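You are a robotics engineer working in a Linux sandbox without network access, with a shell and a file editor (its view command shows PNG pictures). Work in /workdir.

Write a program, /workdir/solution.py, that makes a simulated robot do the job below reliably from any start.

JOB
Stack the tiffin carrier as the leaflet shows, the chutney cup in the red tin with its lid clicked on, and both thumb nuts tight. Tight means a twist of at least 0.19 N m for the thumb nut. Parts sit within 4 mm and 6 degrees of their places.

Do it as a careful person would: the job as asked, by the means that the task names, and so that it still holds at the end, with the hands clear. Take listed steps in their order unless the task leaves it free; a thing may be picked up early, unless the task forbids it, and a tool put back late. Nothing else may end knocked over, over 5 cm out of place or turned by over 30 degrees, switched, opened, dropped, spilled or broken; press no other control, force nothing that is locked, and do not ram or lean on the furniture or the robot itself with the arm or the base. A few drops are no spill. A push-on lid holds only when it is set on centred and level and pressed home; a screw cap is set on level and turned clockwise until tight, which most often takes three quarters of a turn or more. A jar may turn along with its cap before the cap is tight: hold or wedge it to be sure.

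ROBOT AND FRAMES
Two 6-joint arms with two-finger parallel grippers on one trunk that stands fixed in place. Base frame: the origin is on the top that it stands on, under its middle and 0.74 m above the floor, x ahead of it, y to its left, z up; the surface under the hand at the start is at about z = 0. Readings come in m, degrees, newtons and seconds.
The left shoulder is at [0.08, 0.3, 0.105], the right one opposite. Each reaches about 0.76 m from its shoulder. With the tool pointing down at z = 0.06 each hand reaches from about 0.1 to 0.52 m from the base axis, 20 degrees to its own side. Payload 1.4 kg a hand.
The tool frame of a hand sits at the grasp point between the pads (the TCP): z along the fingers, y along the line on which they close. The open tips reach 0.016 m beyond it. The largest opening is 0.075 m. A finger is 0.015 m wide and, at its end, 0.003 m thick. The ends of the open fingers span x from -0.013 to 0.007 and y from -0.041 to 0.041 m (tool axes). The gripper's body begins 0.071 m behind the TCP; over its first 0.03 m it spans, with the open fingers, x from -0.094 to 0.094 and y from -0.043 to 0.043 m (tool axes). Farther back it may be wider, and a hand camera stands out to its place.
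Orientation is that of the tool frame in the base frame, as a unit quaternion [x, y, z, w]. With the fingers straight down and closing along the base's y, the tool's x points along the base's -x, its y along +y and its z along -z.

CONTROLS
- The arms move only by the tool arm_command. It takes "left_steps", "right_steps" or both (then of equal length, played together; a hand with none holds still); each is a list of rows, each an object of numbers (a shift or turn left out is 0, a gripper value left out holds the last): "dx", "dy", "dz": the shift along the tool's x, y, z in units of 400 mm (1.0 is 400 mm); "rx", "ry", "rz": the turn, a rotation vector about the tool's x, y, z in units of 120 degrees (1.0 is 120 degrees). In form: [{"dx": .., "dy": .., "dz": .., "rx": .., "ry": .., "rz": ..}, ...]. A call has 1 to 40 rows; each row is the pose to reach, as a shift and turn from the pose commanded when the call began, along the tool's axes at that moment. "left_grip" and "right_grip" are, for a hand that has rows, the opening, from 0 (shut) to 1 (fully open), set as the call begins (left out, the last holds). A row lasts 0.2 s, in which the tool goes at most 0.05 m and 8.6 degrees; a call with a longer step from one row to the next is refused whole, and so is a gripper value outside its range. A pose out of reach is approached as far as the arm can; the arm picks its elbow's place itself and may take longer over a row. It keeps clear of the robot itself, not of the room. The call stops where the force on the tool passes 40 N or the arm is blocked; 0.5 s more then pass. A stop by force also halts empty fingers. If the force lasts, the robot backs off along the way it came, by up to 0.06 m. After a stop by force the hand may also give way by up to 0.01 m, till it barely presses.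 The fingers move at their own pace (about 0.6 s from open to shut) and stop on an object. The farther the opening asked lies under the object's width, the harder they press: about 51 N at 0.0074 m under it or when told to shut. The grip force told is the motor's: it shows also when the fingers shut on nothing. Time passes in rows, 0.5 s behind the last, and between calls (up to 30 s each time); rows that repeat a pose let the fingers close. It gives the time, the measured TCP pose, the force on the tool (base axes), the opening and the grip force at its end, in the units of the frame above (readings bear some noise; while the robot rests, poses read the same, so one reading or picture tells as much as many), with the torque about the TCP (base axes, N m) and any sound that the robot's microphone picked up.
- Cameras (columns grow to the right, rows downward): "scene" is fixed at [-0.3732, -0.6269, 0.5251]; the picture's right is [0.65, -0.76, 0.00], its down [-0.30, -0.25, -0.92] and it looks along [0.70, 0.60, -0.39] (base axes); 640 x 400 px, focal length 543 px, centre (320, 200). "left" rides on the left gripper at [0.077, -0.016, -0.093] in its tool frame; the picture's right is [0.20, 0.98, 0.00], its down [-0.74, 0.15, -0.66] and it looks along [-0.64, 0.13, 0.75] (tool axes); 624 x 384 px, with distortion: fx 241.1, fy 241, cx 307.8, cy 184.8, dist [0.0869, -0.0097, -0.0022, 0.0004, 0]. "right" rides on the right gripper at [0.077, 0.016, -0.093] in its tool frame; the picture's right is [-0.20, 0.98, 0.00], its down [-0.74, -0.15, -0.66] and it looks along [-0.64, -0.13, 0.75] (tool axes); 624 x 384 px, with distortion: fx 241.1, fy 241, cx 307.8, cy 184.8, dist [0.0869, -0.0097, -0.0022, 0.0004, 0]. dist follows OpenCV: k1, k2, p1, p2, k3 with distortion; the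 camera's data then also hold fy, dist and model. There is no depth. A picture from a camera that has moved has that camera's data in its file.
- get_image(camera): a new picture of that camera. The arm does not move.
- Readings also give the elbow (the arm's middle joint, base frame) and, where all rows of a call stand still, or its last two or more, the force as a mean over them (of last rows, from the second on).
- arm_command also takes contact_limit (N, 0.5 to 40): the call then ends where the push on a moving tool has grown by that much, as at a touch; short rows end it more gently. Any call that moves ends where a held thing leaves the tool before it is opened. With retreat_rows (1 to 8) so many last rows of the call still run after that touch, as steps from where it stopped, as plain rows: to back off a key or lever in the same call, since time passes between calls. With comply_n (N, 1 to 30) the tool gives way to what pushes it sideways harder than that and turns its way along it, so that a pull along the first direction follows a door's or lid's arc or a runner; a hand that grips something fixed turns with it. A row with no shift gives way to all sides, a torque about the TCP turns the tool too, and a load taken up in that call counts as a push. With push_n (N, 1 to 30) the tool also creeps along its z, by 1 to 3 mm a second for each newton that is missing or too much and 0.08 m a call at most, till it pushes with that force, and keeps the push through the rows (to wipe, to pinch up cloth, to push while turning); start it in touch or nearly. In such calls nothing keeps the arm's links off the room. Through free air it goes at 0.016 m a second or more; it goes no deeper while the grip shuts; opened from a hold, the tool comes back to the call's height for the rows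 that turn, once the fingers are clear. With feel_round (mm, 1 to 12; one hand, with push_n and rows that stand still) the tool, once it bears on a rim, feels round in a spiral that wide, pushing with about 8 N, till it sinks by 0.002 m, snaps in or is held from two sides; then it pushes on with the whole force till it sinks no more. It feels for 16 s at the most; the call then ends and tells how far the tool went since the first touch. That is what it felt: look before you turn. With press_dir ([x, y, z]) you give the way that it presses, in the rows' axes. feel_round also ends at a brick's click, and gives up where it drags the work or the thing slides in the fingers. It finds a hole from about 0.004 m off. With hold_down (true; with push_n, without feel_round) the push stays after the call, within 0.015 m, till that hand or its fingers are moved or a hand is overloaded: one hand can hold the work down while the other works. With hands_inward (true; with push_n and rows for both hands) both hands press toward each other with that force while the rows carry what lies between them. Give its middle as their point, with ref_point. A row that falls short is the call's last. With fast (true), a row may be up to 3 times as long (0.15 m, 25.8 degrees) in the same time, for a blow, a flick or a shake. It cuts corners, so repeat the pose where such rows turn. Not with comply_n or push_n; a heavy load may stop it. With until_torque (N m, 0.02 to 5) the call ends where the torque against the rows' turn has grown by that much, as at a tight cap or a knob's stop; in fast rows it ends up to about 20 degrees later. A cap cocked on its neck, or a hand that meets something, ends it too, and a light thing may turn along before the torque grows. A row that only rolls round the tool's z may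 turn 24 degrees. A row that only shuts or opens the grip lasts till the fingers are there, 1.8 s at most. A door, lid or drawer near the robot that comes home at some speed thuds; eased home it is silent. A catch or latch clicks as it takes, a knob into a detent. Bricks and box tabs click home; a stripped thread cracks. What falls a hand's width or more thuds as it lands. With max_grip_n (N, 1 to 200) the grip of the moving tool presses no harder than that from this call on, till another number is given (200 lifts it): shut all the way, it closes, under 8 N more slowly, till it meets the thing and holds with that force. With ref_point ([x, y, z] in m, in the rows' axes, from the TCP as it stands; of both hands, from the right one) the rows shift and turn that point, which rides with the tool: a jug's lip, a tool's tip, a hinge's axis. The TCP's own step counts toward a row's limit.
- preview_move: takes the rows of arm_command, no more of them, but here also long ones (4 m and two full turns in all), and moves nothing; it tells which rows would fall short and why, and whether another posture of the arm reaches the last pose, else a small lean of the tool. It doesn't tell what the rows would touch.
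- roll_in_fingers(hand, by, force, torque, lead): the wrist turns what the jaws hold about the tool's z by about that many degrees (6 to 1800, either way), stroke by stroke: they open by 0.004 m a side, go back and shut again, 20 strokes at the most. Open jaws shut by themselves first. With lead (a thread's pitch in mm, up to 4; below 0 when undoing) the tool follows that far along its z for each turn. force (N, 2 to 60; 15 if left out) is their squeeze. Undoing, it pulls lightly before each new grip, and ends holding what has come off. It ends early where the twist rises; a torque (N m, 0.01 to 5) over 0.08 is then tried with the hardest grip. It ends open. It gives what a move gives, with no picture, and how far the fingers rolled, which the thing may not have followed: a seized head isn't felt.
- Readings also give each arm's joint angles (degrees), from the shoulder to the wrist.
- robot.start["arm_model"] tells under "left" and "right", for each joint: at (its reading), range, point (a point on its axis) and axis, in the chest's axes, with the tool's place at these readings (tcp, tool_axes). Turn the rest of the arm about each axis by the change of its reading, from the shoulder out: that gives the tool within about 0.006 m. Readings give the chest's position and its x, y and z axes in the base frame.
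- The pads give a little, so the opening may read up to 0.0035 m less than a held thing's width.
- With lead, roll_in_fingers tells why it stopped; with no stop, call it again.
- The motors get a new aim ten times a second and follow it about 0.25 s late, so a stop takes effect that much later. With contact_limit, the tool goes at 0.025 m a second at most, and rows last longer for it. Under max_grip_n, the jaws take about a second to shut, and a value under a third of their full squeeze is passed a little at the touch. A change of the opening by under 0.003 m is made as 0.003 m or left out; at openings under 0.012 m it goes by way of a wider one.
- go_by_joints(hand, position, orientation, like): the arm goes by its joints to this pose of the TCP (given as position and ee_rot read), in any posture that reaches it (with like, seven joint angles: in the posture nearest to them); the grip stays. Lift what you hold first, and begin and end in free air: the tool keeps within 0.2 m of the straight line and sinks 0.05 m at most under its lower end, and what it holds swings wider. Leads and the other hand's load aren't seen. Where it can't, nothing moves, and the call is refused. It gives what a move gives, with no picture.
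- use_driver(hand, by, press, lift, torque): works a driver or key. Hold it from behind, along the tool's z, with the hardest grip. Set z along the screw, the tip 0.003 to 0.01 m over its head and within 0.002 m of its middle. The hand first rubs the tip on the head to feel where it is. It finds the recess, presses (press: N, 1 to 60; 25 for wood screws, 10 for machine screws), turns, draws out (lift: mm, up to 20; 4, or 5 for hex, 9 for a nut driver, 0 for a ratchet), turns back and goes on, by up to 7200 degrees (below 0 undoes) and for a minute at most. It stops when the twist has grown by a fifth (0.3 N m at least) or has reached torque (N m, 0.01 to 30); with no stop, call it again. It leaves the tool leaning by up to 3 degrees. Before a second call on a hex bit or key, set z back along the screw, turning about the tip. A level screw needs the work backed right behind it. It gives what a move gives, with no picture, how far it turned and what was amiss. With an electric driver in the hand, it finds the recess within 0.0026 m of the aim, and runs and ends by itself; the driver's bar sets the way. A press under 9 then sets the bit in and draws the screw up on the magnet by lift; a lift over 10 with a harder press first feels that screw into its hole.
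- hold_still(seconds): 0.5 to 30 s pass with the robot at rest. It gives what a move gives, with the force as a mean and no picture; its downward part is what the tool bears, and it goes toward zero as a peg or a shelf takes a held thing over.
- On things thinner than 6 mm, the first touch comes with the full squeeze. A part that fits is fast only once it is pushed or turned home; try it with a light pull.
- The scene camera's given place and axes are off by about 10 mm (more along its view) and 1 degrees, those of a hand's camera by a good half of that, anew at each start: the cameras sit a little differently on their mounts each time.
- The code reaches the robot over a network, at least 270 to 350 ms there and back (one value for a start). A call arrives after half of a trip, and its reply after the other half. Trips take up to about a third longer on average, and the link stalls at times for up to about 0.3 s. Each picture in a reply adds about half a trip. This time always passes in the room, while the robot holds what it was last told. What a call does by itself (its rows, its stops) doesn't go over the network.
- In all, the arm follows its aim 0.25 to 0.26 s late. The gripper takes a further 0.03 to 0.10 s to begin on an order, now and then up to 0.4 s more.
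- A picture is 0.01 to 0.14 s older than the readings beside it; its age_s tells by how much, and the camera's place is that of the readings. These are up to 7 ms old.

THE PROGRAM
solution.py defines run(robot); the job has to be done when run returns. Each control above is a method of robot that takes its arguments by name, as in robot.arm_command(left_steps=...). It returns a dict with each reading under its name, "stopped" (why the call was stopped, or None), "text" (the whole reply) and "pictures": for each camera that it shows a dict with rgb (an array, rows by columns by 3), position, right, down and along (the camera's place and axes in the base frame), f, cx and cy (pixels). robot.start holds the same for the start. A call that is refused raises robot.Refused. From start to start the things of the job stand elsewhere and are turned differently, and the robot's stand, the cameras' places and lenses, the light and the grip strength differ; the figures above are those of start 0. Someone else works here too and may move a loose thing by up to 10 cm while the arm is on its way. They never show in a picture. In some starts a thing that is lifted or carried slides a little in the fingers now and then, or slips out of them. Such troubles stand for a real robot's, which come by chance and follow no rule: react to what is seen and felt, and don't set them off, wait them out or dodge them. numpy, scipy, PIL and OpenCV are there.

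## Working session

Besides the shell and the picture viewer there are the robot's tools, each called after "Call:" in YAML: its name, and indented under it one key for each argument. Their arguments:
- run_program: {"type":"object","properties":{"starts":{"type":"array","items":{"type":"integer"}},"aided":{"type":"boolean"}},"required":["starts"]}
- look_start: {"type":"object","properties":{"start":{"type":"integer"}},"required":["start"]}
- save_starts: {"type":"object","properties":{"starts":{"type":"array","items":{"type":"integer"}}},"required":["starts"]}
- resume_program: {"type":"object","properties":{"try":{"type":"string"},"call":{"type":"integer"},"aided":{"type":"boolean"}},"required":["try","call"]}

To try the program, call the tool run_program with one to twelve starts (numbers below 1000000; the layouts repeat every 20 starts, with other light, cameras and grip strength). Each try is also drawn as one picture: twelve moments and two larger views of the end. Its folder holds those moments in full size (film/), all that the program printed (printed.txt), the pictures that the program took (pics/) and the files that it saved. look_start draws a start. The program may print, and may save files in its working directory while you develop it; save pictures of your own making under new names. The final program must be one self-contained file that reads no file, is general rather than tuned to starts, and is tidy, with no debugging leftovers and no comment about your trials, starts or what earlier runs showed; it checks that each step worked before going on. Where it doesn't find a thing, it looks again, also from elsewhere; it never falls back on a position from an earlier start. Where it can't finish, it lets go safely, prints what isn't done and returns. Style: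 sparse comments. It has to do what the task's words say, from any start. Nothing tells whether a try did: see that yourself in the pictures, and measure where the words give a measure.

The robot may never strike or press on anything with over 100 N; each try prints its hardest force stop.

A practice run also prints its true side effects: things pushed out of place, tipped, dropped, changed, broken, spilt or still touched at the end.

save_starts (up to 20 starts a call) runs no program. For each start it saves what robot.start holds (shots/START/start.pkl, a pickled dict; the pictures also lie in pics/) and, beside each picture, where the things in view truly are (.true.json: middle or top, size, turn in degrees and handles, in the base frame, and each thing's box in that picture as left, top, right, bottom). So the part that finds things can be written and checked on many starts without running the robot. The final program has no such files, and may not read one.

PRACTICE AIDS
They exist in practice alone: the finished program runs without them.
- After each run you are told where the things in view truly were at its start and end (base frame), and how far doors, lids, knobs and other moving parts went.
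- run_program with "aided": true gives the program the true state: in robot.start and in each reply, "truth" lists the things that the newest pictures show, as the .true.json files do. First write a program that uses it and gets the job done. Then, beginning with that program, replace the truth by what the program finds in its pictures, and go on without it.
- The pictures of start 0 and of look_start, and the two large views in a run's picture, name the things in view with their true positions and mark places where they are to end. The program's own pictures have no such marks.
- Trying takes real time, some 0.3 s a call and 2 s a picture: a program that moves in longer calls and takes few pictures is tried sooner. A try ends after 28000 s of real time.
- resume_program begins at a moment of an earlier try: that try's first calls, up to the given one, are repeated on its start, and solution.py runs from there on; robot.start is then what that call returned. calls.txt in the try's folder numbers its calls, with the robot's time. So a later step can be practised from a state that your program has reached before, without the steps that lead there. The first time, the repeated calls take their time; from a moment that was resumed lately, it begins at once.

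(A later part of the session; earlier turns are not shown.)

```bash
cd /workdir && cat src/arm.py src/plan.py
```

```text
# ---------------------------------------------------------------- moving an arm

LAG = np.array([0.35, 0.35, 0.33, 0.6, 0.58, 0.63])  # degrees by which friction holds each joint back
LAG_BY_LOAD, SAG_BY_LOAD = np.array([[0, 0.125, 0.1, 0.45, 1.0, 0], [0, 0.025, 0, 0.15, 0.5, 0]])
STIFFNESS = np.array([80.0, 80.0, 80.0, 10.0, 10.0, 10.0])
LEAD = np.array([0.0, 0.0, 0.0, 0.8, 0.8, 0.8])  # rows by which the wrist trails the arm
LEVERS = rad([0.45, 0.45, 0.35, 0.27, 0.25, 0.25])
MARGIN, BERTH = 0.025, 0.02  # room kept round a travelling arm, and more of it between the arms
WIDEST, EMPTY = 0.075, 0.0009
REST = np.array([40.0, -25, 85, 82, 0, 0])
MIRROR = {"left": np.ones(6), "right": np.array([-1, 1, 1, 1, -1, -1])}
FINGERTIP = np.array([0.006, 0.0, 0.016])

# millimetres in the tool frame: z, x of each ball, y beyond the pad, radius
FINGER_BALLS = ((11, (3, -4), 1.5, 3), (0, (3, -5, -13), 2, 3.5), (-15, (2, -7, -16, -25), 3, 4.5),
                (-28, (0, -12, -24, -36), 6, 6.5), (-42, (-2, -17, -32, -47), 10, 9), (-57, (-4, -23, -42, -61), 13, 11))
LINK_BALLS = [np.array(balls) for balls in (
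    [(0, 0, z, 0.048) for z in np.linspace(0, UPPER_ARM, 6)],
    [(FOREARM[0], 0, z, 0.045) for z in np.linspace(0.02, FOREARM[2], 6)],
    [(0, 0, 0.04, 0.045), (0, 0, WRIST, 0.045), (-0.045, 0, 0.04, 0.03), (-0.06, 0, WRIST, 0.036)])]


class Setback(Exception):
    """A step went wrong, but may be tried again."""


class Stopped(Setback):
    """A call ended early, at a touch or a twist."""


class Blocked(Setback):
    """There is no room for a move."""


def hand_balls(side, opening):
    balls = [(x, s * (y + 500 * opening), z, r) for s in (-1, 1) for z, xs, y, r in FINGER_BALLS for x in xs]
    balls += [(x, y, -83, 23) for x in (-75, -44, -13) for y in (-26, 0, 26)]
    balls += [(-44, 0, -115, 38), (-44, 0, -150, 38), (80, -16 * SIGN[side], -98, 28), (45, 0, -112, 20), (15, 0, -120, 20)]
    return np.array(balls) / 1000


def placed(balls, T):
    """Balls (x, y, z, radius) as they lie at each of the poses T."""
    centres = apply(T, balls[:, :3])
    return np.concatenate([centres, np.broadcast_to(balls[:, 3:], centres.shape[:-1] + (1,))], -1)


def apart(balls, others):
    between = spatial.distance.cdist(balls[..., :3].reshape(-1, 3), others[:, :3]) - others[:, 3]
    return between.min(1).reshape(balls.shape[:-1]) - balls[..., 3]


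def drawn_off(T, by):
    """A tool pose moved back and up, but not along the line on which the fingers close."""
    return shift(*unit(UP - T[2, 1] * T[:3, 1] - abs(T[2, 1]) * T[:3, 2]) * by) @ T


def span(a, b):
    return norm((a - b) * LEVERS, axis=-1)


def line(a, b, step):
    return np.linspace(a, b, int(span(a, b) / step) + 2)[1:]


class Arm:
    def __init__(self, robot, scene, side):
        self.robot, self.scene, self.side, self.hand = robot, scene, side, scene.hands[side]
        self.aim, self.reading = read_pose(side, robot.start), robot.start
        self.bias, self.other, self.heard, self.perch = np.zeros(6), None, "", 0.0
        self.rest = REST * MIRROR[side]

    @property
    def q(self):
        return self.hand.linkage.q

    def pose(self):
        return self.hand.tool.pose()

    def held(self):
        return next((thing for thing in self.scene.things if thing.parent is self.hand.tool), None)

    def balls(self, q, opening=None, loaded=True):
        """The arm at each of the joint readings q as balls: first its links, then the hand and its load."""
        chain = [self.hand.linkage.base @ link for link in links(self.side, q + self.hand.linkage.bend(q))]
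        tool = hand_balls(self.side, self.hand.opening if opening is None else opening)
        if loaded and self.held():
            tool = np.r_[tool, placed(self.held().balls, self.held().local)]
        return np.concatenate([placed(b, T) for b, T in zip(LINK_BALLS + [tool], chain[:3] + chain[4:])], -2)

    def room(self, balls, skip=(), other_at=None):
        """For each ball, the way to the nearest obstacle."""
        tool = balls[:, sum(map(len, LINK_BALLS)):]
        room = self.scene.room(balls, skip)
        trunk = np.concatenate([balls[:, :4], np.broadcast_to((*arm_root(self.side)[:2], 0.035, 0.055), balls[:, :1].shape)], 1)
        own = norm(tool[:, :, None, :3] - trunk[:, None, :, :3], axis=3) - trunk[:, None, :, 3]
        bulk = tool[..., 3] + 0.028 * (tool[..., 3] > 0.015)
        room[:, -tool.shape[1]:] = np.minimum(room[:, -tool.shape[1]:], own.min(2) - bulk)
        return np.minimum(room, apart(balls, self.other.balls(self.other.q if other_at is None else other_at)) - BERTH)

    def route(self, goal, opening):
        """Joint readings to pass through on a free way to the goal."""
        start = self.q

        def room(q):
            return self.room(self.balls(q, opening)).min(1)

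        def passable(a, b):
            q = line(a, b, 0.008)
            need = np.minimum(ends[0] + 0.15 * span(q, start), ends[1] + 0.15 * span(q, goal)) - 0.002
            return (room(q) >= np.minimum(need, MARGIN)).all()

        ends = room(np.array([start, goal]))
        if passable(start, goal):
            return [goal]
        for scatter in (0.6, 1.0, 1.6, 2.2):
            between = start + RANDOM.uniform(-0.2, 1.2, (400, 1)).clip(0, 1) * (goal - start)
            noise = RANDOM.normal(size=(400, 6)) * scatter * (16, 16, 12, 4, 8, 12) - (0, 10 * scatter, 0, 0, 0, 0)
            noise[:, 3] -= noise[:, 1] + noise[:, 2]
            vias = np.clip(between + noise, JOINT_LOW + 4, JOINT_HIGH - 4)
            vias = vias[joint_margin(vias) > 3]
            nodes = np.r_[[start, goal], vias[room(vias) > MARGIN][:80]]
            costs, passed = span(nodes[:, None], nodes) + 0.03, set()
            for _ in range(250):
                before, way = sparse.csgraph.dijkstra(costs, indices=1, return_predecessors=True)[1], [0]
                if before[0] < 0:
                    break
                while way[-1] != 1:
                    way.append(before[way[-1]])
                for a, b in zip(way, way[1:]):
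                    if (a, b) not in passed and not passable(nodes[a], nodes[b]):
                        costs[a, b] = costs[b, a] = 0
                        break
                    passed.add((a, b))
                else:
                    return list(nodes[way[1:]])
        raise Blocked("no free way for the %s arm" % self.side)

    def take(self, reading):
        self.reading, self.heard = reading, self.heard + reading.get("heard", "")
        self.scene.read(reading)

    def find_aim(self):
        """After a stop the commanded pose is unknown, so command the one where the tool is."""
        self.aim, self.bias = read_pose(self.side, self.reading), np.zeros(6)
        with suppress(self.robot.Refused):
            self.take(self.robot.go_by_joints(
                hand=self.side, position=self.reading[self.side + "_position"],
                orientation=self.reading[self.side + "_ee_rot"], like=self.reading[self.side + "_joint angles"]))

    def give(self, q, force, point):
        """The joints' give under a force (base axes) on a point of the tool."""
        force = forward(self.side, q)[:3, :3].T @ force
        return deg(joint_rates(self.side, q).T @ np.r_[force, np.cross(point, force)] / STIFFNESS)

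    def aims(self, path):
        """The poses to command for a row of joint readings: beyond them by what friction and the load will take."""
        held, slack, aims = self.held(), np.zeros(6), []
        steps = np.diff(np.r_[[self.q], path, path[-1:]], axis=0)
        for q, load, step, ahead in zip(path, burden(self.side, path), steps, steps[1:]):
            slack = np.where(np.abs(step) > 0.01, np.sign(step), slack)
            sag = SAG_BY_LOAD * load + (self.give(q, -held.weight * UP, held.local[:3, 3]) if held else 0)
            lag = slack * (LAG + LAG_BY_LOAD * np.abs(load)) + ahead * LEAD
            aims.append(np.clip(q + lag + self.bias - sag, JOINT_LOW - 1, JOINT_HIGH + 1))
        return forward(self.side, np.array(aims))

    def play(self, path, opening=None):
        send({self: self.aims(path)}, opening)
        debug("play", self, path[-1], np.zeros(6))

    def travel(self, goal, opening=None):
        corners = np.array([self.q] + self.route(goal, max(self.hand.opening, opening or 0)))
        along = np.r_[0, np.cumsum(span(corners[1:], corners[:-1]))]
        t = np.linspace(0, 1, int(along[-1] / 0.026) + 4)[1:]
        t, self.bias = (t - 0.12 * np.sin(2 * np.pi * t)) * along[-1], np.zeros(6)
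        self.play(np.array([np.interp(np.r_[t, t[-1]], along, joint) for joint in corners.T]).T, opening)
        self.perch = self.hand.pose_at(goal)[2, 3]

    def joints_for(self, T):
        """Joint readings for tool poses; at the ends of the joints' ranges the tool leans a little."""
        q = self.hand.joints_for(T[..., None, :, :] @ turn("y", np.array(sorted(range(-7, 8), key=abs), float)))
        able = joint_margin(q) > 0
        if not able.any(-1).all():
            raise Setback("out of the %s arm's reach" % self.side)
        return np.take_along_axis(q, able.argmax(-1)[..., None, None], -2)[..., 0, :]

    def slide(self, T, speed, rest=2, opening=None):
        """Go straight to T; joints that would hardly move are left where they are."""
        start = self.pose()
        far, angle = gap(start, T)
        path = self.joints_for(np.array([blend(start, T, t) for t in np.linspace(0, 1, int(max(far, angle / 300) / speed / 0.2) + 2)[1:]]))
        path = np.where(np.abs(path - self.q).max(0) < 0.06, self.q, path)
        self.play(np.r_[path, np.repeat(path[-1:], rest, 0)], opening)

    def rise(self):
        """Go up to the height from which the hand came down; slanting fingers first draw off what is between them."""
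        if self.pose()[2, 3] < self.perch - 0.004 and abs(self.pose()[2, 1]) > 0.2 and not self.held():
            self.slide(drawn_off(self.pose(), 0.028), 0.04, 0)
        if self.pose()[2, 3] < self.perch - 0.004:
            self.slide(raised(self.pose(), self.perch - self.pose()[2, 3]), 0.06)

    def settle(self, T):
        """Come to T exactly: back off, then return slowly the way that a descent from there goes."""
        goal = self.joints_for(T)
        down = goal - self.hand.joints_for(raised(T, 0.004))
        way = np.where(np.abs(down) > 0.05, np.sign(down), (1, 1, 1, -1, -1, 1))
        back = goal - np.nan_to_num(down) - way * (0.4, 0.4, 0.4, 0.8, 0.8, 0.8)
        self.play(np.r_[line(self.q, back, 0.012), [back] * 2, np.linspace(back, goal, 8)[1:], [goal] * 3])
        self.trim(goal, 0.7)

    def trim(self, goal, most):
        self.bias = np.clip(self.bias + np.clip(0.7 * (goal - self.q), -most, most), -1, 1)

    def nudge(self, T, tolerance):
        """Take up what is left of the way to T."""
        for _ in range(2):
            if gap(self.pose(), T)[0] > tolerance:
                goal = self.joints_for(T)
                self.play(np.array([np.where(np.abs(goal - self.q) < 0.08, self.q, goal)] * 3))
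                self.trim(goal, 0.3)

    def press(self, force):
        """Push down with the fingertips, aiming beyond them by what the joints will give."""
        ramp = np.r_[np.linspace(0, 1, 6)[1:], 1, 1, 0.5, 0, 0]
        with suppress(Stopped):
            send({self: forward(self.side, self.q - np.outer(ramp, self.give(self.q, force * UP, FINGERTIP)))})

    def grip(self, opening, force=200):
        send({self: [self.aim]}, opening, force)
        return self.hand.opening

    def look(self, things):
        return self.scene.see(self.side, self.robot.get_image(camera=self.side)["pictures"][self.side], things)


def send(aims, opening=None, force=200, **options):
    """Command a row of tool poses for one arm or for both, in as many calls as it takes."""
    arms = list(aims)
    rows, scale = [[arm.aim for arm in arms]], np.repeat([0.4, rad(120)], 3)
    for poses in zip(*aims.values()):
        moves = list(zip(rows[-1], poses))
        n = int(np.max([np.divide(gap(*move), (0.048, 8.3)) for move in moves])) + 1
        rows += [[blend(*move, (i + 1) / n) for move in moves] for i in range(n)]
    del rows[0]
    if opening is not None:
        options.update({arm.side + "_grip": float(np.clip(opening / WIDEST, 0, 1)) for arm in arms}, max_grip_n=force)
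    while rows:
        steps = np.array([[untwist(inv(arm.aim) @ T) / scale for arm, T in zip(arms, row)] for row in rows[:40]])
        count = int(np.cumprod(np.abs(steps).max((1, 2)) < 0.98).sum())
        for i, arm in enumerate(arms):
            options[arm.side + "_steps"] = [dict(zip(("dx", "dy", "dz", "rx", "ry", "rz"), step)) for step in steps[:count, i].tolist()]
        reading = arms[0].robot.arm_command(**options)
        for arm, aim in zip(arms, rows[count - 1]):
            arm.aim = aim
            arm.take(reading)
        del rows[:count]
        check(arms, reading)


def check(arms, reading):
    """Raise what went wrong in a call."""
    stopped, missed = reading["stopped"] or "", False
    if stopped or "out of reach" in reading["text"]:
        debug("short", stopped[:90] or reading["text"][reading["text"].index("out of reach"):][:200])
        for arm in arms:
            far, angle = gap(arm.aim, read_pose(arm.side, reading))
            missed |= far > 0.025 or angle > 8
            arm.find_aim()
    for arm in (arms[0], arms[0].other):
        if arm.held() and ("left the tool" in stopped and arm in arms or arm.hand.opening < EMPTY):
            arm.held().lose()
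            raise Setback("it slipped out of the fingers")
    if stopped:
        raise Stopped(stopped)
    if missed:
        raise Setback("a hand couldn't follow its way")


# ---------------------------------------------------------------- planning

LEANS = np.arange(-60, 61, 5.0)
HOVER = 0.1


class Hold:
    """The ways to hold a thing: tool poses in its frame, by turn about its axis and by style."""

    def __init__(self, styles, awkward, turns, width, play, force):
        self.poses = turn("z", np.arange(turns)[:, None] * 360 / turns) @ styles
        self.awkward, self.width, self.gape, self.force = awkward, width, min(width + 2 * play, WIDEST), force
        self.loose = max(width + 0.007, 0.013)


def by_wall():
    styles = [shift(0, s * TIN_RADIUS, TIN_HEIGHT - 0.006) @ leaning(LEANS) @ shift(0.004, 0, -0.002) for s in (-1, 1)]
    return Hold(np.concatenate(styles), np.tile(LEANS, 2), 48, 0.002, 0.011, 200)


def by_sides(radius, lowest, middle, play, force):
    """Across a cylinder: from above with the fingertips no lower than lowest, or round its middle if it has tipped."""
    drop = np.maximum(*(x * np.sin(rad(LEANS)) + z * np.cos(rad(LEANS)) for x, z in ((0.0055, 0.0025), (-0.008, -0.0025))))
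    styles, awkward = [shift(0.0001 * LEANS, 0, lowest + drop) @ leaning(LEANS) @ shift(-0.001, 0, -0.0135)], [LEANS]
    for depth, unease in ((0.009, 70), (0.013, 85)):
        styles.append(shift(0, 0, middle) @ leaning(np.arange(75, 286, 15.0)) @ shift(0, 0, -depth))
        awkward.append(np.full(len(styles[-1]), unease))
    return Hold(np.concatenate(styles), np.concatenate(awkward), 48, 2 * radius, play, force)


def by_bar():
    lean, tilt = (a.ravel() for a in np.meshgrid(LEANS, np.arange(-100, 101, 5.0)))
    styles = shift(0, 0, 0.034) @ turn("x", tilt) @ leaning(lean) @ shift(0.002, 0, np.where(np.abs(tilt) > 60, -0.012, -0.004))
    return Hold(styles, np.hypot(lean, np.minimum(np.abs(tilt), 75)), 2, 0.0134, 0.009, 200)


def strain(arm, poses, rise, opening, skip=()):
    """How poorly the arm stands at each pose and can rise from it; infinite where it can't."""
    shape, poses = poses.shape[:-2], poses.reshape(-1, 4, 4)
    q = arm.hand.joints_for(poses)
    margin = np.minimum(joint_margin(q), joint_margin(arm.hand.joints_for(raised(poses, rise))))
    cost, able = np.full(len(poses), np.inf), margin > 3
    if able.any():
        room = arm.room(arm.balls(q[able], opening, False), skip, arm.other.rest)
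        tight = ((0.012 - room).clip(0) ** 2).sum(1) / 0.012 ** 2
        cost[able] = np.where(room.min(1) > 0, tight + ((13 - margin[able]).clip(0) / 6) ** 2, np.inf)
    return cost.reshape(shape)


def sight(targets, eyes, seen):
    """What cameras at eyes tell about the shift and turn of a thing whose points they see."""
    rays = targets - eyes[:, None]
    length = norm(rays, axis=2, keepdims=True)
    across = (np.eye(3) - rays[..., None] * rays[..., None, :] / length[..., None] ** 2) * (seen[..., None] / length ** 2)[..., None]
    swing = np.cross(UP, targets - targets.mean(0))
    J = np.concatenate([np.broadcast_to(np.eye(3), (len(targets), 3, 3)), swing[..., None] / norm(swing, axis=1).mean()], 2)
    return (J.swapaxes(1, 2) @ across @ J).sum(1)


def in_view(arm, tools, targets, blinds):
    cameras = tools @ arm.hand.camera.local
    seen = arm.hand.lens.shows(apply(inv(cameras), targets), 45)
    own = apply(inv(tools), targets).reshape(-1, 3)
    seen &= ~hand_shape(arm.side, arm.hand.opening).hides(own, arm.hand.camera.local[:3, 3], 0.011).reshape(seen.shape)
    for shape, T in blinds:
        for k, target in enumerate(apply(inv(T), targets)):
            seen[:, k] &= ~shape.hides(apply(inv(T), cameras[:, :3, 3]), target, 0.001)
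    return cameras[:, :3, 3], seen


def vantage(arm, targets, blinds, known, avoid=None, steep=-1.0):
    """Joint readings from which the arm's camera adds most to what is known of the targets."""
    n, centre = 12000, targets.mean(0)
    heading = deg(np.arctan2(*(centre - arm_root(arm.side))[1::-1]))
    tools = turn("z", heading + RANDOM.uniform(-90, 90, n)) @ leaning(RANDOM.uniform(0, 100, n)) @ turn("z", RANDOM.uniform(-180, 180, n))
    rays = np.c_[RANDOM.uniform(-0.7, 0.7, n), RANDOM.uniform(-0.5, 0.2, n), np.ones(n)]
    points = apply(arm.hand.camera.local, rays / norm(rays, axis=1, keepdims=True) * RANDOM.uniform(0.15, 0.34, (n, 1)))
    tools[:, :3, 3] = centre - np.einsum("nij,nj->ni", tools[:, :3, :3], points)
    q, tools = np.r_[[arm.q], arm.hand.joints_for(tools)], np.r_[[arm.pose()], tools]
    able = joint_margin(q) > 4
    q, (eyes, seen) = q[able], in_view(arm, tools[able], targets, blinds)
    doubt = np.sqrt(np.diagonal(inv(sight(targets, eyes, seen) + known + 2 * np.eye(4)), 0, 1, 2) @ (1, 1, 0.3, 1))
    shallow = (steep - (eyes - centre)[:, 2] / norm(eyes - centre, axis=1)).clip(0)
    cost = doubt * (3 - 2 * seen.mean(1)) * (1 + 0.25 * span(q, arm.q)) * (1 + 10 * shallow)
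    for batch in np.array_split(np.argsort(cost), len(cost) // 100 + 1):
        balls = arm.balls(q[batch])
        room = arm.room(balls) if avoid is None else np.minimum(arm.room(balls), apart(balls, avoid) - BERTH)
        free = batch[room.min(1) > MARGIN + 0.005]
        if len(free):
            debug("vantage", arm, q[free[0]], doubt[free[0]], seen[free[0]], eyes[free[0]] - centre)
            return q[free[0]]
    raise Blocked("no place from which the %s hand could look" % arm.side)
```

```bash
cd /workdir && cat src/scene.py
```

```text
# ---------------------------------------------------------------- the scene

DRIFT = spread_of(0.7, 0.7, 0.15, 0.15)
JITTER = spread_of(0.1, 0.1, 0.06, 0.06)
FLOOR = spread_of(0.15, 0.15, 0.25, 0.15)
SLACK = spread_of(0.8, 0.8, 0.5, 0.5)
YAWS = np.arange(-90, 90, 2.5)
BOSSES = circles(*((radius, z) for radius in (0.004, 0.0065) for z in (-0.0085, -0.0075, 0.0075, 0.0085)))


class Hand:
    def __init__(self, tracker, side, start):
        data, read = start["pictures"][side], read_pose(side, start)
        self.side, self.lens, self.mount = side, Lens(data), inv(read) @ camera_pose(data)
        self.linkage = Linkage(tracker, side, inverse(side, read))
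        self.tool = Node(tracker, self.linkage, np.eye(4), DRIFT)
        self.camera = Node(tracker, self.tool, self.mount, spread_of(3.5, 7, 0.4, 0.4))
        self.opening, self.finger_fits = start[side + "_opening"], []

    def moved_to(self, q):
        keep = np.exp(-norm(q - self.linkage.q) / 60)
        self.linkage.move_to(q)
        self.tool.local = twist(keep * untwist(self.tool.local))
        self.tool.loosen(DRIFT * np.sqrt(1 - keep ** 2), keep)

    def joints_for(self, T):
        """The joint readings at which the tool truly stands at T."""
        q = inverse(self.side, inv(self.linkage.base) @ T @ inv(self.tool.local))
        return q - self.linkage.bend(q - self.linkage.errors[:6])

    def pose_at(self, q):
        return self.linkage.base @ forward(self.side, q + self.linkage.bend(q)) @ self.tool.local


class Thing(Node):
    """A part; mark is the height of its plainest outline, and it can come to rest tipped by the angles in falls."""

    def __init__(self, tracker, name, shape, radius, height, mark, weight, eared=True, falls=()):
        super().__init__(tracker, None, np.eye(4), FLOOR)
        self.name, self.shape, self.radius, self.height, self.mark = name, shape, radius, height, mark
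        self.weight, self.eared, self.floor = weight, eared, 0.0 if name == "frame" else TRAY
        self.known, self.tumbled, self.misses, self.votes, self.doubt = False, False, 0, np.zeros(len(YAWS)), 0.0
        self.middle = shift(0, 0, np.mean(shape.tubes[0][3:]))
        self.rests = [np.eye(4)] + [raised(turn("x", a), -apply(turn("x", a), shape.points)[:, 2].min()) for a in falls]
        edge = shape.points[::len(shape.points) // 50 + 1]
        self.balls = np.c_[edge, np.full(len(edge), 0.002)]

    def held(self):
        return self.parent is not None and not isinstance(self.parent, Thing)

    def lose(self):
        self.attach(None)
        self.known, self.tumbled = False, True

    def rolls(self):
        return self.tumbled and not self.eared

    def leeway(self):
        """How far it may have slid in the fingers or been pushed without anyone knowing."""
        if self.held() or self.tumbled:
            return spread_of(2.5, 2.5, 3.5, 4 * self.eared)
        return spread_of(2.5, 0.5, 0.4, 3 * self.eared)

    def yaw_known(self):
        rivals = np.abs(wrap(YAWS - YAWS[self.votes.argmax()], 180)) > 10
        return not self.eared or self.name == "handle" or self.votes.max() - self.votes[rivals].max() > 12

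    def template(self, rest):
        """The outline that gives it away from above: its points, normals and height, and the yaws to try."""
        if tilt_of(rest) > 1:
            eye = apply(inv(rest), UP)
            points, tangents, _ = self.shape.outline(eye)
            along = tangents @ rest[:2, :3].T
            shown = np.flatnonzero(~self.shape.hides(points, eye) & (norm(along, axis=1) > 0.4 * norm(tangents, axis=1)))
            shown = shown[::len(shown) // 60 + 1]
            points = apply(rest, points[shown])
            return points[:, :2], along[shown, ::-1] * (1, -1), points[:, 2].mean(), range(0, 360, 5 if self.eared else 20)
        if self.name == "handle":
            points = [(x, y) for x in np.linspace(-0.074, 0.074, 20) for y in (-0.0108, 0.0108)]
            points += [(x, y) for x in (-0.078, 0.078) for y in np.linspace(-0.007, 0.007, 6)]
            return np.array(points), np.repeat([(0, 1), (1, 0)], (40, 12), 0), self.mark, range(0, 180, 5)
        a = np.arange(40) * np.pi / 20
        normals = np.c_[np.cos(a), np.sin(a)]
        return normals * self.radius, normals, self.mark, [0]


class Scene:
    def __init__(self, start):
        self.tracker = tracker = Tracker()
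        self.hands = {side: Hand(tracker, side, start) for side in SIDES}
        self.tins = [Thing(tracker, colour + " tin", tin_shape(colour), TIN_RADIUS, TIN_HEIGHT, TIN_HEIGHT, 0.9)
                     for colour in ("green", "blue", "yellow", "red")]
        self.cap = Thing(tracker, "cup lid", cap_shape(), CAP_RADIUS, CAP_HEIGHT, CAP_HEIGHT, 0.05, False)
        self.frame = Thing(tracker, "frame", frame_shape(), 0.057, ROD_TOP, 0.0083, 2.0)
        self.lid = Thing(tracker, "tiffin lid", lid_shape(), 0.0553, 0.0251, 0.0086, 0.7)
        self.handle = Thing(tracker, "handle", handle_shape(), 0.03, 0.041, 0.004, 0.5, True, [97])
        self.cup = Thing(tracker, "chutney cup", cup_shape(), CUP_RADIUS, CUP_HEIGHT, CUP_HEIGHT, 0.2, False, [90])
        self.nuts = [Thing(tracker, name + " thumb nut", nut_shape(), NUT_RADIUS, NUT_HEIGHT, NUT_HEIGHT, 0.2, False, [36, 90, 180])
                     for name in ("first", "second")]
        self.things = self.tins + [self.cap, self.lid, self.frame, self.handle, self.cup] + self.nuts
        self.album, self.focus, self.homes, self.limits = [], [], {}, (np.inf, np.inf)

    def loose(self):
        return [thing for thing in self.things if thing.known and thing.parent is None]

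    def stack(self):
        return [thing for thing in self.things if thing.parent is self.frame and thing.eared]

    def near(self):
        """The things that matter to the work in hand."""
        return [thing for thing in self.things if thing in self.focus + [self.frame] + self.stack()[-2:]]

    def read(self, reading):
        for side, hand in self.hands.items():
            hand.moved_to(inverse(side, read_pose(side, reading)))
            hand.opening = reading[side + "_opening"]

    def room(self, balls, skip=()):
        """For each ball, the way to the table, the camera pole, the nearest thing or what stands behind the things."""
        x, y, z, radius = np.moveaxis(balls, -1, 0)
        floor = min([TRAY] + [max(apply(thing.pose(), thing.shape.points)[:, 2].min(), 0) for thing in skip])
        limit = np.where(y > self.frame.pose()[1, 3] - 0.1, *self.limits)
        behind = np.maximum(limit + 0.3 * z - x, z - 0.29)
        room = np.minimum.reduce([z - floor, np.hypot(x, y) - 0.065, behind]) - radius
        for thing in self.things:
            if (thing.known or thing is self.frame) and thing not in skip and not thing.held():
                T = thing.pose()
                near = (np.hypot(x - T[0, 3], y - T[1, 3]) < 0.12 + radius) & (z < T[2, 3] + thing.height + 0.04 + radius)
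                room[near] = np.minimum(room[near], thing.shape.distance(apply(inv(T), balls[near][:, :3])) - radius[near])
        return room

    def fence(self):
        """Note where things lie, and keep the arms from going beyond them, where the leaflet stands."""
        for thing in self.loose():
            if thing.pose()[2, 3] < 0.02:
                self.homes[tuple(thing.pose()[:2, 3].round(2))] = thing.radius
        x, y = np.array([(0.35, 1.0)] + [(x + radius, y) for (x, y), radius in self.homes.items()]).T
        self.limits = x[y > self.frame.pose()[1, 3] - 0.15].max() + 0.02, x.max() + 0.06

    def place(self, picture):
        """Where the picture's camera and the two hands were, by what is known of the arms now."""
        tools = {side: hand.pose_at(picture.joints[side]) for side, hand in self.hands.items()}
        picture.camera = tools[picture.side] @ self.hands[picture.side].camera.local
        picture.hands = [(picture.shapes[side], inv(picture.camera) @ tools[side]) for side in SIDES]

    def match(self, picture, thing, T, cov, **options):
        back, others = inv(picture.camera), list(picture.hands)
        for other in self.things:
            D = back @ other.pose()
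            if other is not thing and other.known and unit(D[:3, 3]) @ unit((back @ T)[:3, 3]) > 0.4:
                others.append((other.shape, D))
        return Match(picture, thing.shape, back @ T, cov + np.diag(FLOOR ** 2), others, **options)

    def fit_fingers(self, picture, hand):
        """The fingers in the picture tell how the camera sits on the hand."""
        state = "open" if hand.opening > 0.07 else "shut" if hand.opening < 0.001 else None
        if state and hand.finger_fits.count(state) < 2 and not any(t.parent is hand.tool for t in self.things):
            hand.finger_fits.append(state)
            C, G = hand.tool.seen_from(hand.camera)
            match = Match(picture, picture.shapes[hand.side], C, G @ self.tracker.cov @ G.T + np.diag(FLOOR ** 2), [])
            debug("fingers", picture, None, match)
            if match.quality > 0.6:
                self.tracker.absorb_match(G, match, spread_of(0.2, 0.3, 0.15, 0.15))

    def see(self, side, data, things):
        """Take in a picture of a hand's camera; returns the things that it shows where they were expected."""
        hand, picture = self.hands[side], Picture(data)
        hand.moved_to(inverse(side, camera_pose(data) @ inv(hand.mount)))
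        hand.tool.loosen(JITTER)
        picture.side, picture.joints = side, {s: other.linkage.q for s, other in self.hands.items()}
        picture.shapes = {s: hand_shape(s, other.opening) for s, other in self.hands.items()}
        self.album = self.album[-11:] + [picture]
        self.fit_fingers(picture, hand)
        return [thing for thing in things if thing.known and self.track(picture, thing)]

    def review(self, things, pictures):
        """Track things through earlier pictures, taken since they last moved."""
        now = {side: hand.linkage.q for side, hand in self.hands.items()}
        for picture in pictures:
            self.hands[picture.side].moved_to(picture.joints[picture.side])
            for thing in things:
                if thing.known:
                    self.track(picture, thing)
        for side, hand in self.hands.items():
            hand.moved_to(now[side])

    def track(self, picture, thing):
        self.place(picture)
        C, G = thing.seen_from(self.hands[picture.side].camera)
        if norm(C[:3, 3]) > 0.55:
            return False
        cov = 1.5 * G @ self.tracker.cov @ G.T + np.diag(SLACK ** 2)
        match = self.match(picture, thing, thing.pose(), cov, hops=4 if thing in self.focus else 1)
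        if thing in self.focus:
            bold = self.match(picture, thing, thing.pose(), cov + np.diag(thing.leeway() ** 2), hops=8)
            if bold.score() > match.score() + 3 + 0.02 * match.amount and bold.quality > 0.5:
                if bold.twist @ match.prior @ bold.twist > 10:
                    debug("jump", picture.side, thing.name, six(twist(bold.twist)), round(match.quality, 2), round(bold.quality, 2))
                    thing.loosen(thing.leeway())
                match = bold
        debug("track", picture, thing, match)
        if match.amount < 8 or match.quality < 0.45 or match.surprise > 30:
            thing.misses += match.amount > 15 and match.quality < 0.4
            return False
        self.tracker.absorb_match(G, match, FLOOR)
        thing.misses = 0
        if thing.tumbled and thing in self.nuts:
            self.check_boss(picture, thing, match)
        if not thing.yaw_known():
            self.place(picture)
            thing.votes = thing.votes + self.yaw_support(picture, thing, thing.pose())
            change = wrap(YAWS[thing.votes.argmax()] - yaw_of(thing.pose()), 180)
            if abs(change) > 3:
                thing.local = thing.local @ turn("z", change)
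                thing.loosen(spread_of(0.3, 0, 0, 3), np.r_[np.ones(5), 0])
        return True

    def check_boss(self, picture, nut, match):
        """But for its boss, a nut that has fallen looks the same either way up; turn it over if the boss shows at the other end."""
        C = match.pose() @ nut.middle
        rays = BOSSES - inv(C)[:3, 3]
        x, y, z = (BOSSES + np.linspace(-0.02, 0.02, 41)[:, None, None] * rays / norm(rays, axis=1, keepdims=True)).T
        clear = ~((np.hypot(x, y) < NUT_RADIUS + 0.0007) & (np.abs(z) < 0.0059)).any(1)
        clear &= picture.visible(BOSSES, Shape(), C, match.others)
        brass = picture.coloured(nut.shape, picture.project(apply(C, BOSSES)))
        nut.doubt = max(nut.doubt + np.mean(clear * brass * np.sign(BOSSES[:, 2])), -0.4)
        debug("note flip", nut.name, *np.round([match.quality, clear.mean(), np.mean(clear * brass * np.sign(BOSSES[:, 2])), nut.doubt], 2).tolist())
        if nut.doubt > 0.08:
            nut.reset(nut.parent, nut.local @ nut.middle @ turn("x", 180) @ inv(nut.middle), nut.leeway() / 2)
            nut.doubt = -nut.doubt

    def yaw_support(self, picture, thing, T):
        """How well the picture shows the ears of a thing that lies at T, for each of YAWS."""
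        support = []
        for yaw in YAWS:
            C = inv(picture.camera) @ T @ turn("z", yaw - yaw_of(T))
            points, normals, weights = picture.trace(thing.shape, C, picture.hands, beyond=0.058)
            pixels = picture.project(apply(C, points))
            support.append(sum(picture.edges.support(pixels, normals, reach) for reach in (1, 3)) @ weights)
        return np.array(support)

    def candidates(self, picture, thing, rest, floor):
        """The likeliest poses of a thing that lies on a floor in one of its attitudes."""
        points, normals, height, yaws = thing.template(rest)
        plan, pad = picture.plan_view(floor + height), 45
        padded, (rows, columns) = np.pad(plan, ((0, 0), (pad, pad), (pad, pad))), plan.shape[1:]
        best, which = np.zeros((2, rows, columns), np.int16)
        for yaw in yaws:
            R, score = turn("z", yaw)[:2, :2], np.zeros_like(best)
            for k, (u, v) in zip(bin_of(normals @ R.T), np.round(points @ R.T / CELL).astype(int) + pad):
                score += padded[k, v:v + rows, u:u + columns]
            best, which = np.maximum(best, score), np.where(score > best, yaw, which)
        if floor > TRAY:
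            best *= norm(GRID - self.frame.pose()[:2, 3], axis=2) < 0.06
        peaks = np.argwhere((best == ndimage.maximum_filter(best, 9)) & (best > 12 * len(points)))
        found = []
        for v, u in peaks[np.argsort(-best[tuple(peaks.T)])][:40]:
            T = standing(*GRID[v, u], floor, which[v, u]) @ rest
            if self.vacant(thing, T) and picture.colour_match(thing.shape, inv(picture.camera) @ T, []) > 0.3:
                found.append(T)
        return found[:4]

    def vacant(self, thing, T):
        """Whether the thing could lie at T, as far as the others go; one that has fallen may lean on them."""
        for other in self.things:
            twins = other in self.nuts and thing in self.nuts
            if other.known and other is not thing and (other.parent is None or twins):
                share = 0.3 if thing.tumbled and not twins else 0.8
                if gap(other.pose() @ other.middle, T @ thing.middle)[0] < share * (other.radius + thing.radius):
                    return False
        return True

    def floors(self, thing):
        """The heights at which a thing that has fallen may lie: on the table, or on top of the stack."""
        return [TRAY / 2] + [top.pose()[2, 3] + TIN_FLOOR for top in self.stack()[:5][-1:] if not thing.eared]

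    def places(self, picture, thing):
        if not thing.tumbled:
            return self.candidates(picture, thing, np.eye(4), thing.floor)
        return [T for floor in self.floors(thing) for rest in thing.rests for T in self.candidates(picture, thing, rest, floor)]

    def find(self, thing, pictures, least=0.0, guesses=()):
        """Search the pictures for a thing that lies loose; all that show a place have a say on it."""
        camera, found = self.hands[pictures[-1].side].camera.jacobian(), []
        tilt = 0.5 + deg(np.sqrt(np.trace((camera @ self.tracker.cov @ camera.T)[3:, 3:]) / 3))
        spread, reach = spread_of(4 * tilt, 3 * tilt, tilt, 4 if thing.eared else 0.5), 4
        if thing.tumbled:
            spread, reach = spread_of(4 * tilt, 4 * tilt, 8, 8 if thing.eared else 0.5), np.inf
        cov = np.diag(spread ** 2)
        for picture in pictures:
            self.place(picture)
        for picture in pictures:
            for T in list(guesses) + self.places(picture, thing):
                if any(gap(T, other)[0] < 0.008 and T[:3, 2] @ other[:3, 2] > 0.95 for _, other in found):
                    continue
                match = self.match(picture, thing, T, cov, reach=reach)
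                if thing.eared and thing is not self.handle and match.quality > 0.25:
                    T = T @ turn("z", YAWS[self.yaw_support(picture, thing, picture.camera @ match.pose()).argmax()] - yaw_of(T))
                    match = self.match(picture, thing, T, cov, reach=reach)
                if match.amount > 10 and match.quality > 0.5 and match.colour > 0.5:
                    if thing.tumbled:
                        T = picture.camera @ match.pose()
                        if thing in self.nuts and not self.vacant(thing, T):
                            continue
                    views = [match] + [self.match(p, thing, T, cov) for p in pictures if p is not picture]
                    found.append((sum(view.evidence(thing.rolls()) for view in views), T))
                    debug("find", picture, thing, match, T, found[-1][0])
        evidence, T = max(found, key=lambda f: f[0], default=(0, None))
        if evidence > least:
            up = 0.3 if thing is self.frame else 2.5 if self.homes else 1
            thing.reset(None, T, spread / 1.5 if thing.tumbled else spread_of(5 * tilt, up, 0.4, 4 if thing.eared else 0.5))
            thing.known, thing.misses, thing.votes = True, 0, np.zeros(len(YAWS))
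        return evidence > least

    def orient(self, thing, pictures, guesses):
        """Try every attitude for a round thing that has fallen, at the place where the first picture showed it."""
        for picture in pictures:
            self.place(picture)
        eye, middle, poses = pictures[0].camera[:3, 3], (thing.pose() @ thing.middle)[:3, 3], list(guesses)
        floor = min(self.floors(thing), key=lambda z: abs(z - middle[2]))
        for T in [thing.pose()] + [turn("z", yaw) @ rest for rest in thing.rests for yaw in range(0, 360, 15 if 1 < tilt_of(rest) < 179 else 360)]:
            T = pose(T[:3, :3], np.zeros(3)) @ inv(thing.middle)
            height = floor - apply(T, thing.shape.points)[:, 2].min()
            poses.append(shift(*eye + (middle - eye) * (height - eye[2]) / (middle[2] - eye[2])) @ T)
        spread = spread_of(4, 4, 5, 0.5)
        fits = [[self.match(picture, thing, T, np.diag(spread ** 2)) for picture in pictures] for T in poses]
        ranks = np.argsort([-sum(view.score() for view in views) for views in fits])
        for k in ranks[:3]:
            debug("note orient", round(tilt_of(poses[k])), np.round(poses[k][:3, 2], 2).tolist(), [(round(v.score()), round(v.quality, 2), round(v.colour, 2)) for v in fits[k]])
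        if sum(view.amount > 10 and view.quality > 0.48 and view.colour > 0.5 for view in fits[ranks[0]]) >= len(pictures) - 1:
            thing.reset(None, poses[ranks[0]], spread)
            thing.known, thing.misses, thing.doubt = True, 0, 0.0
        return thing.known
```

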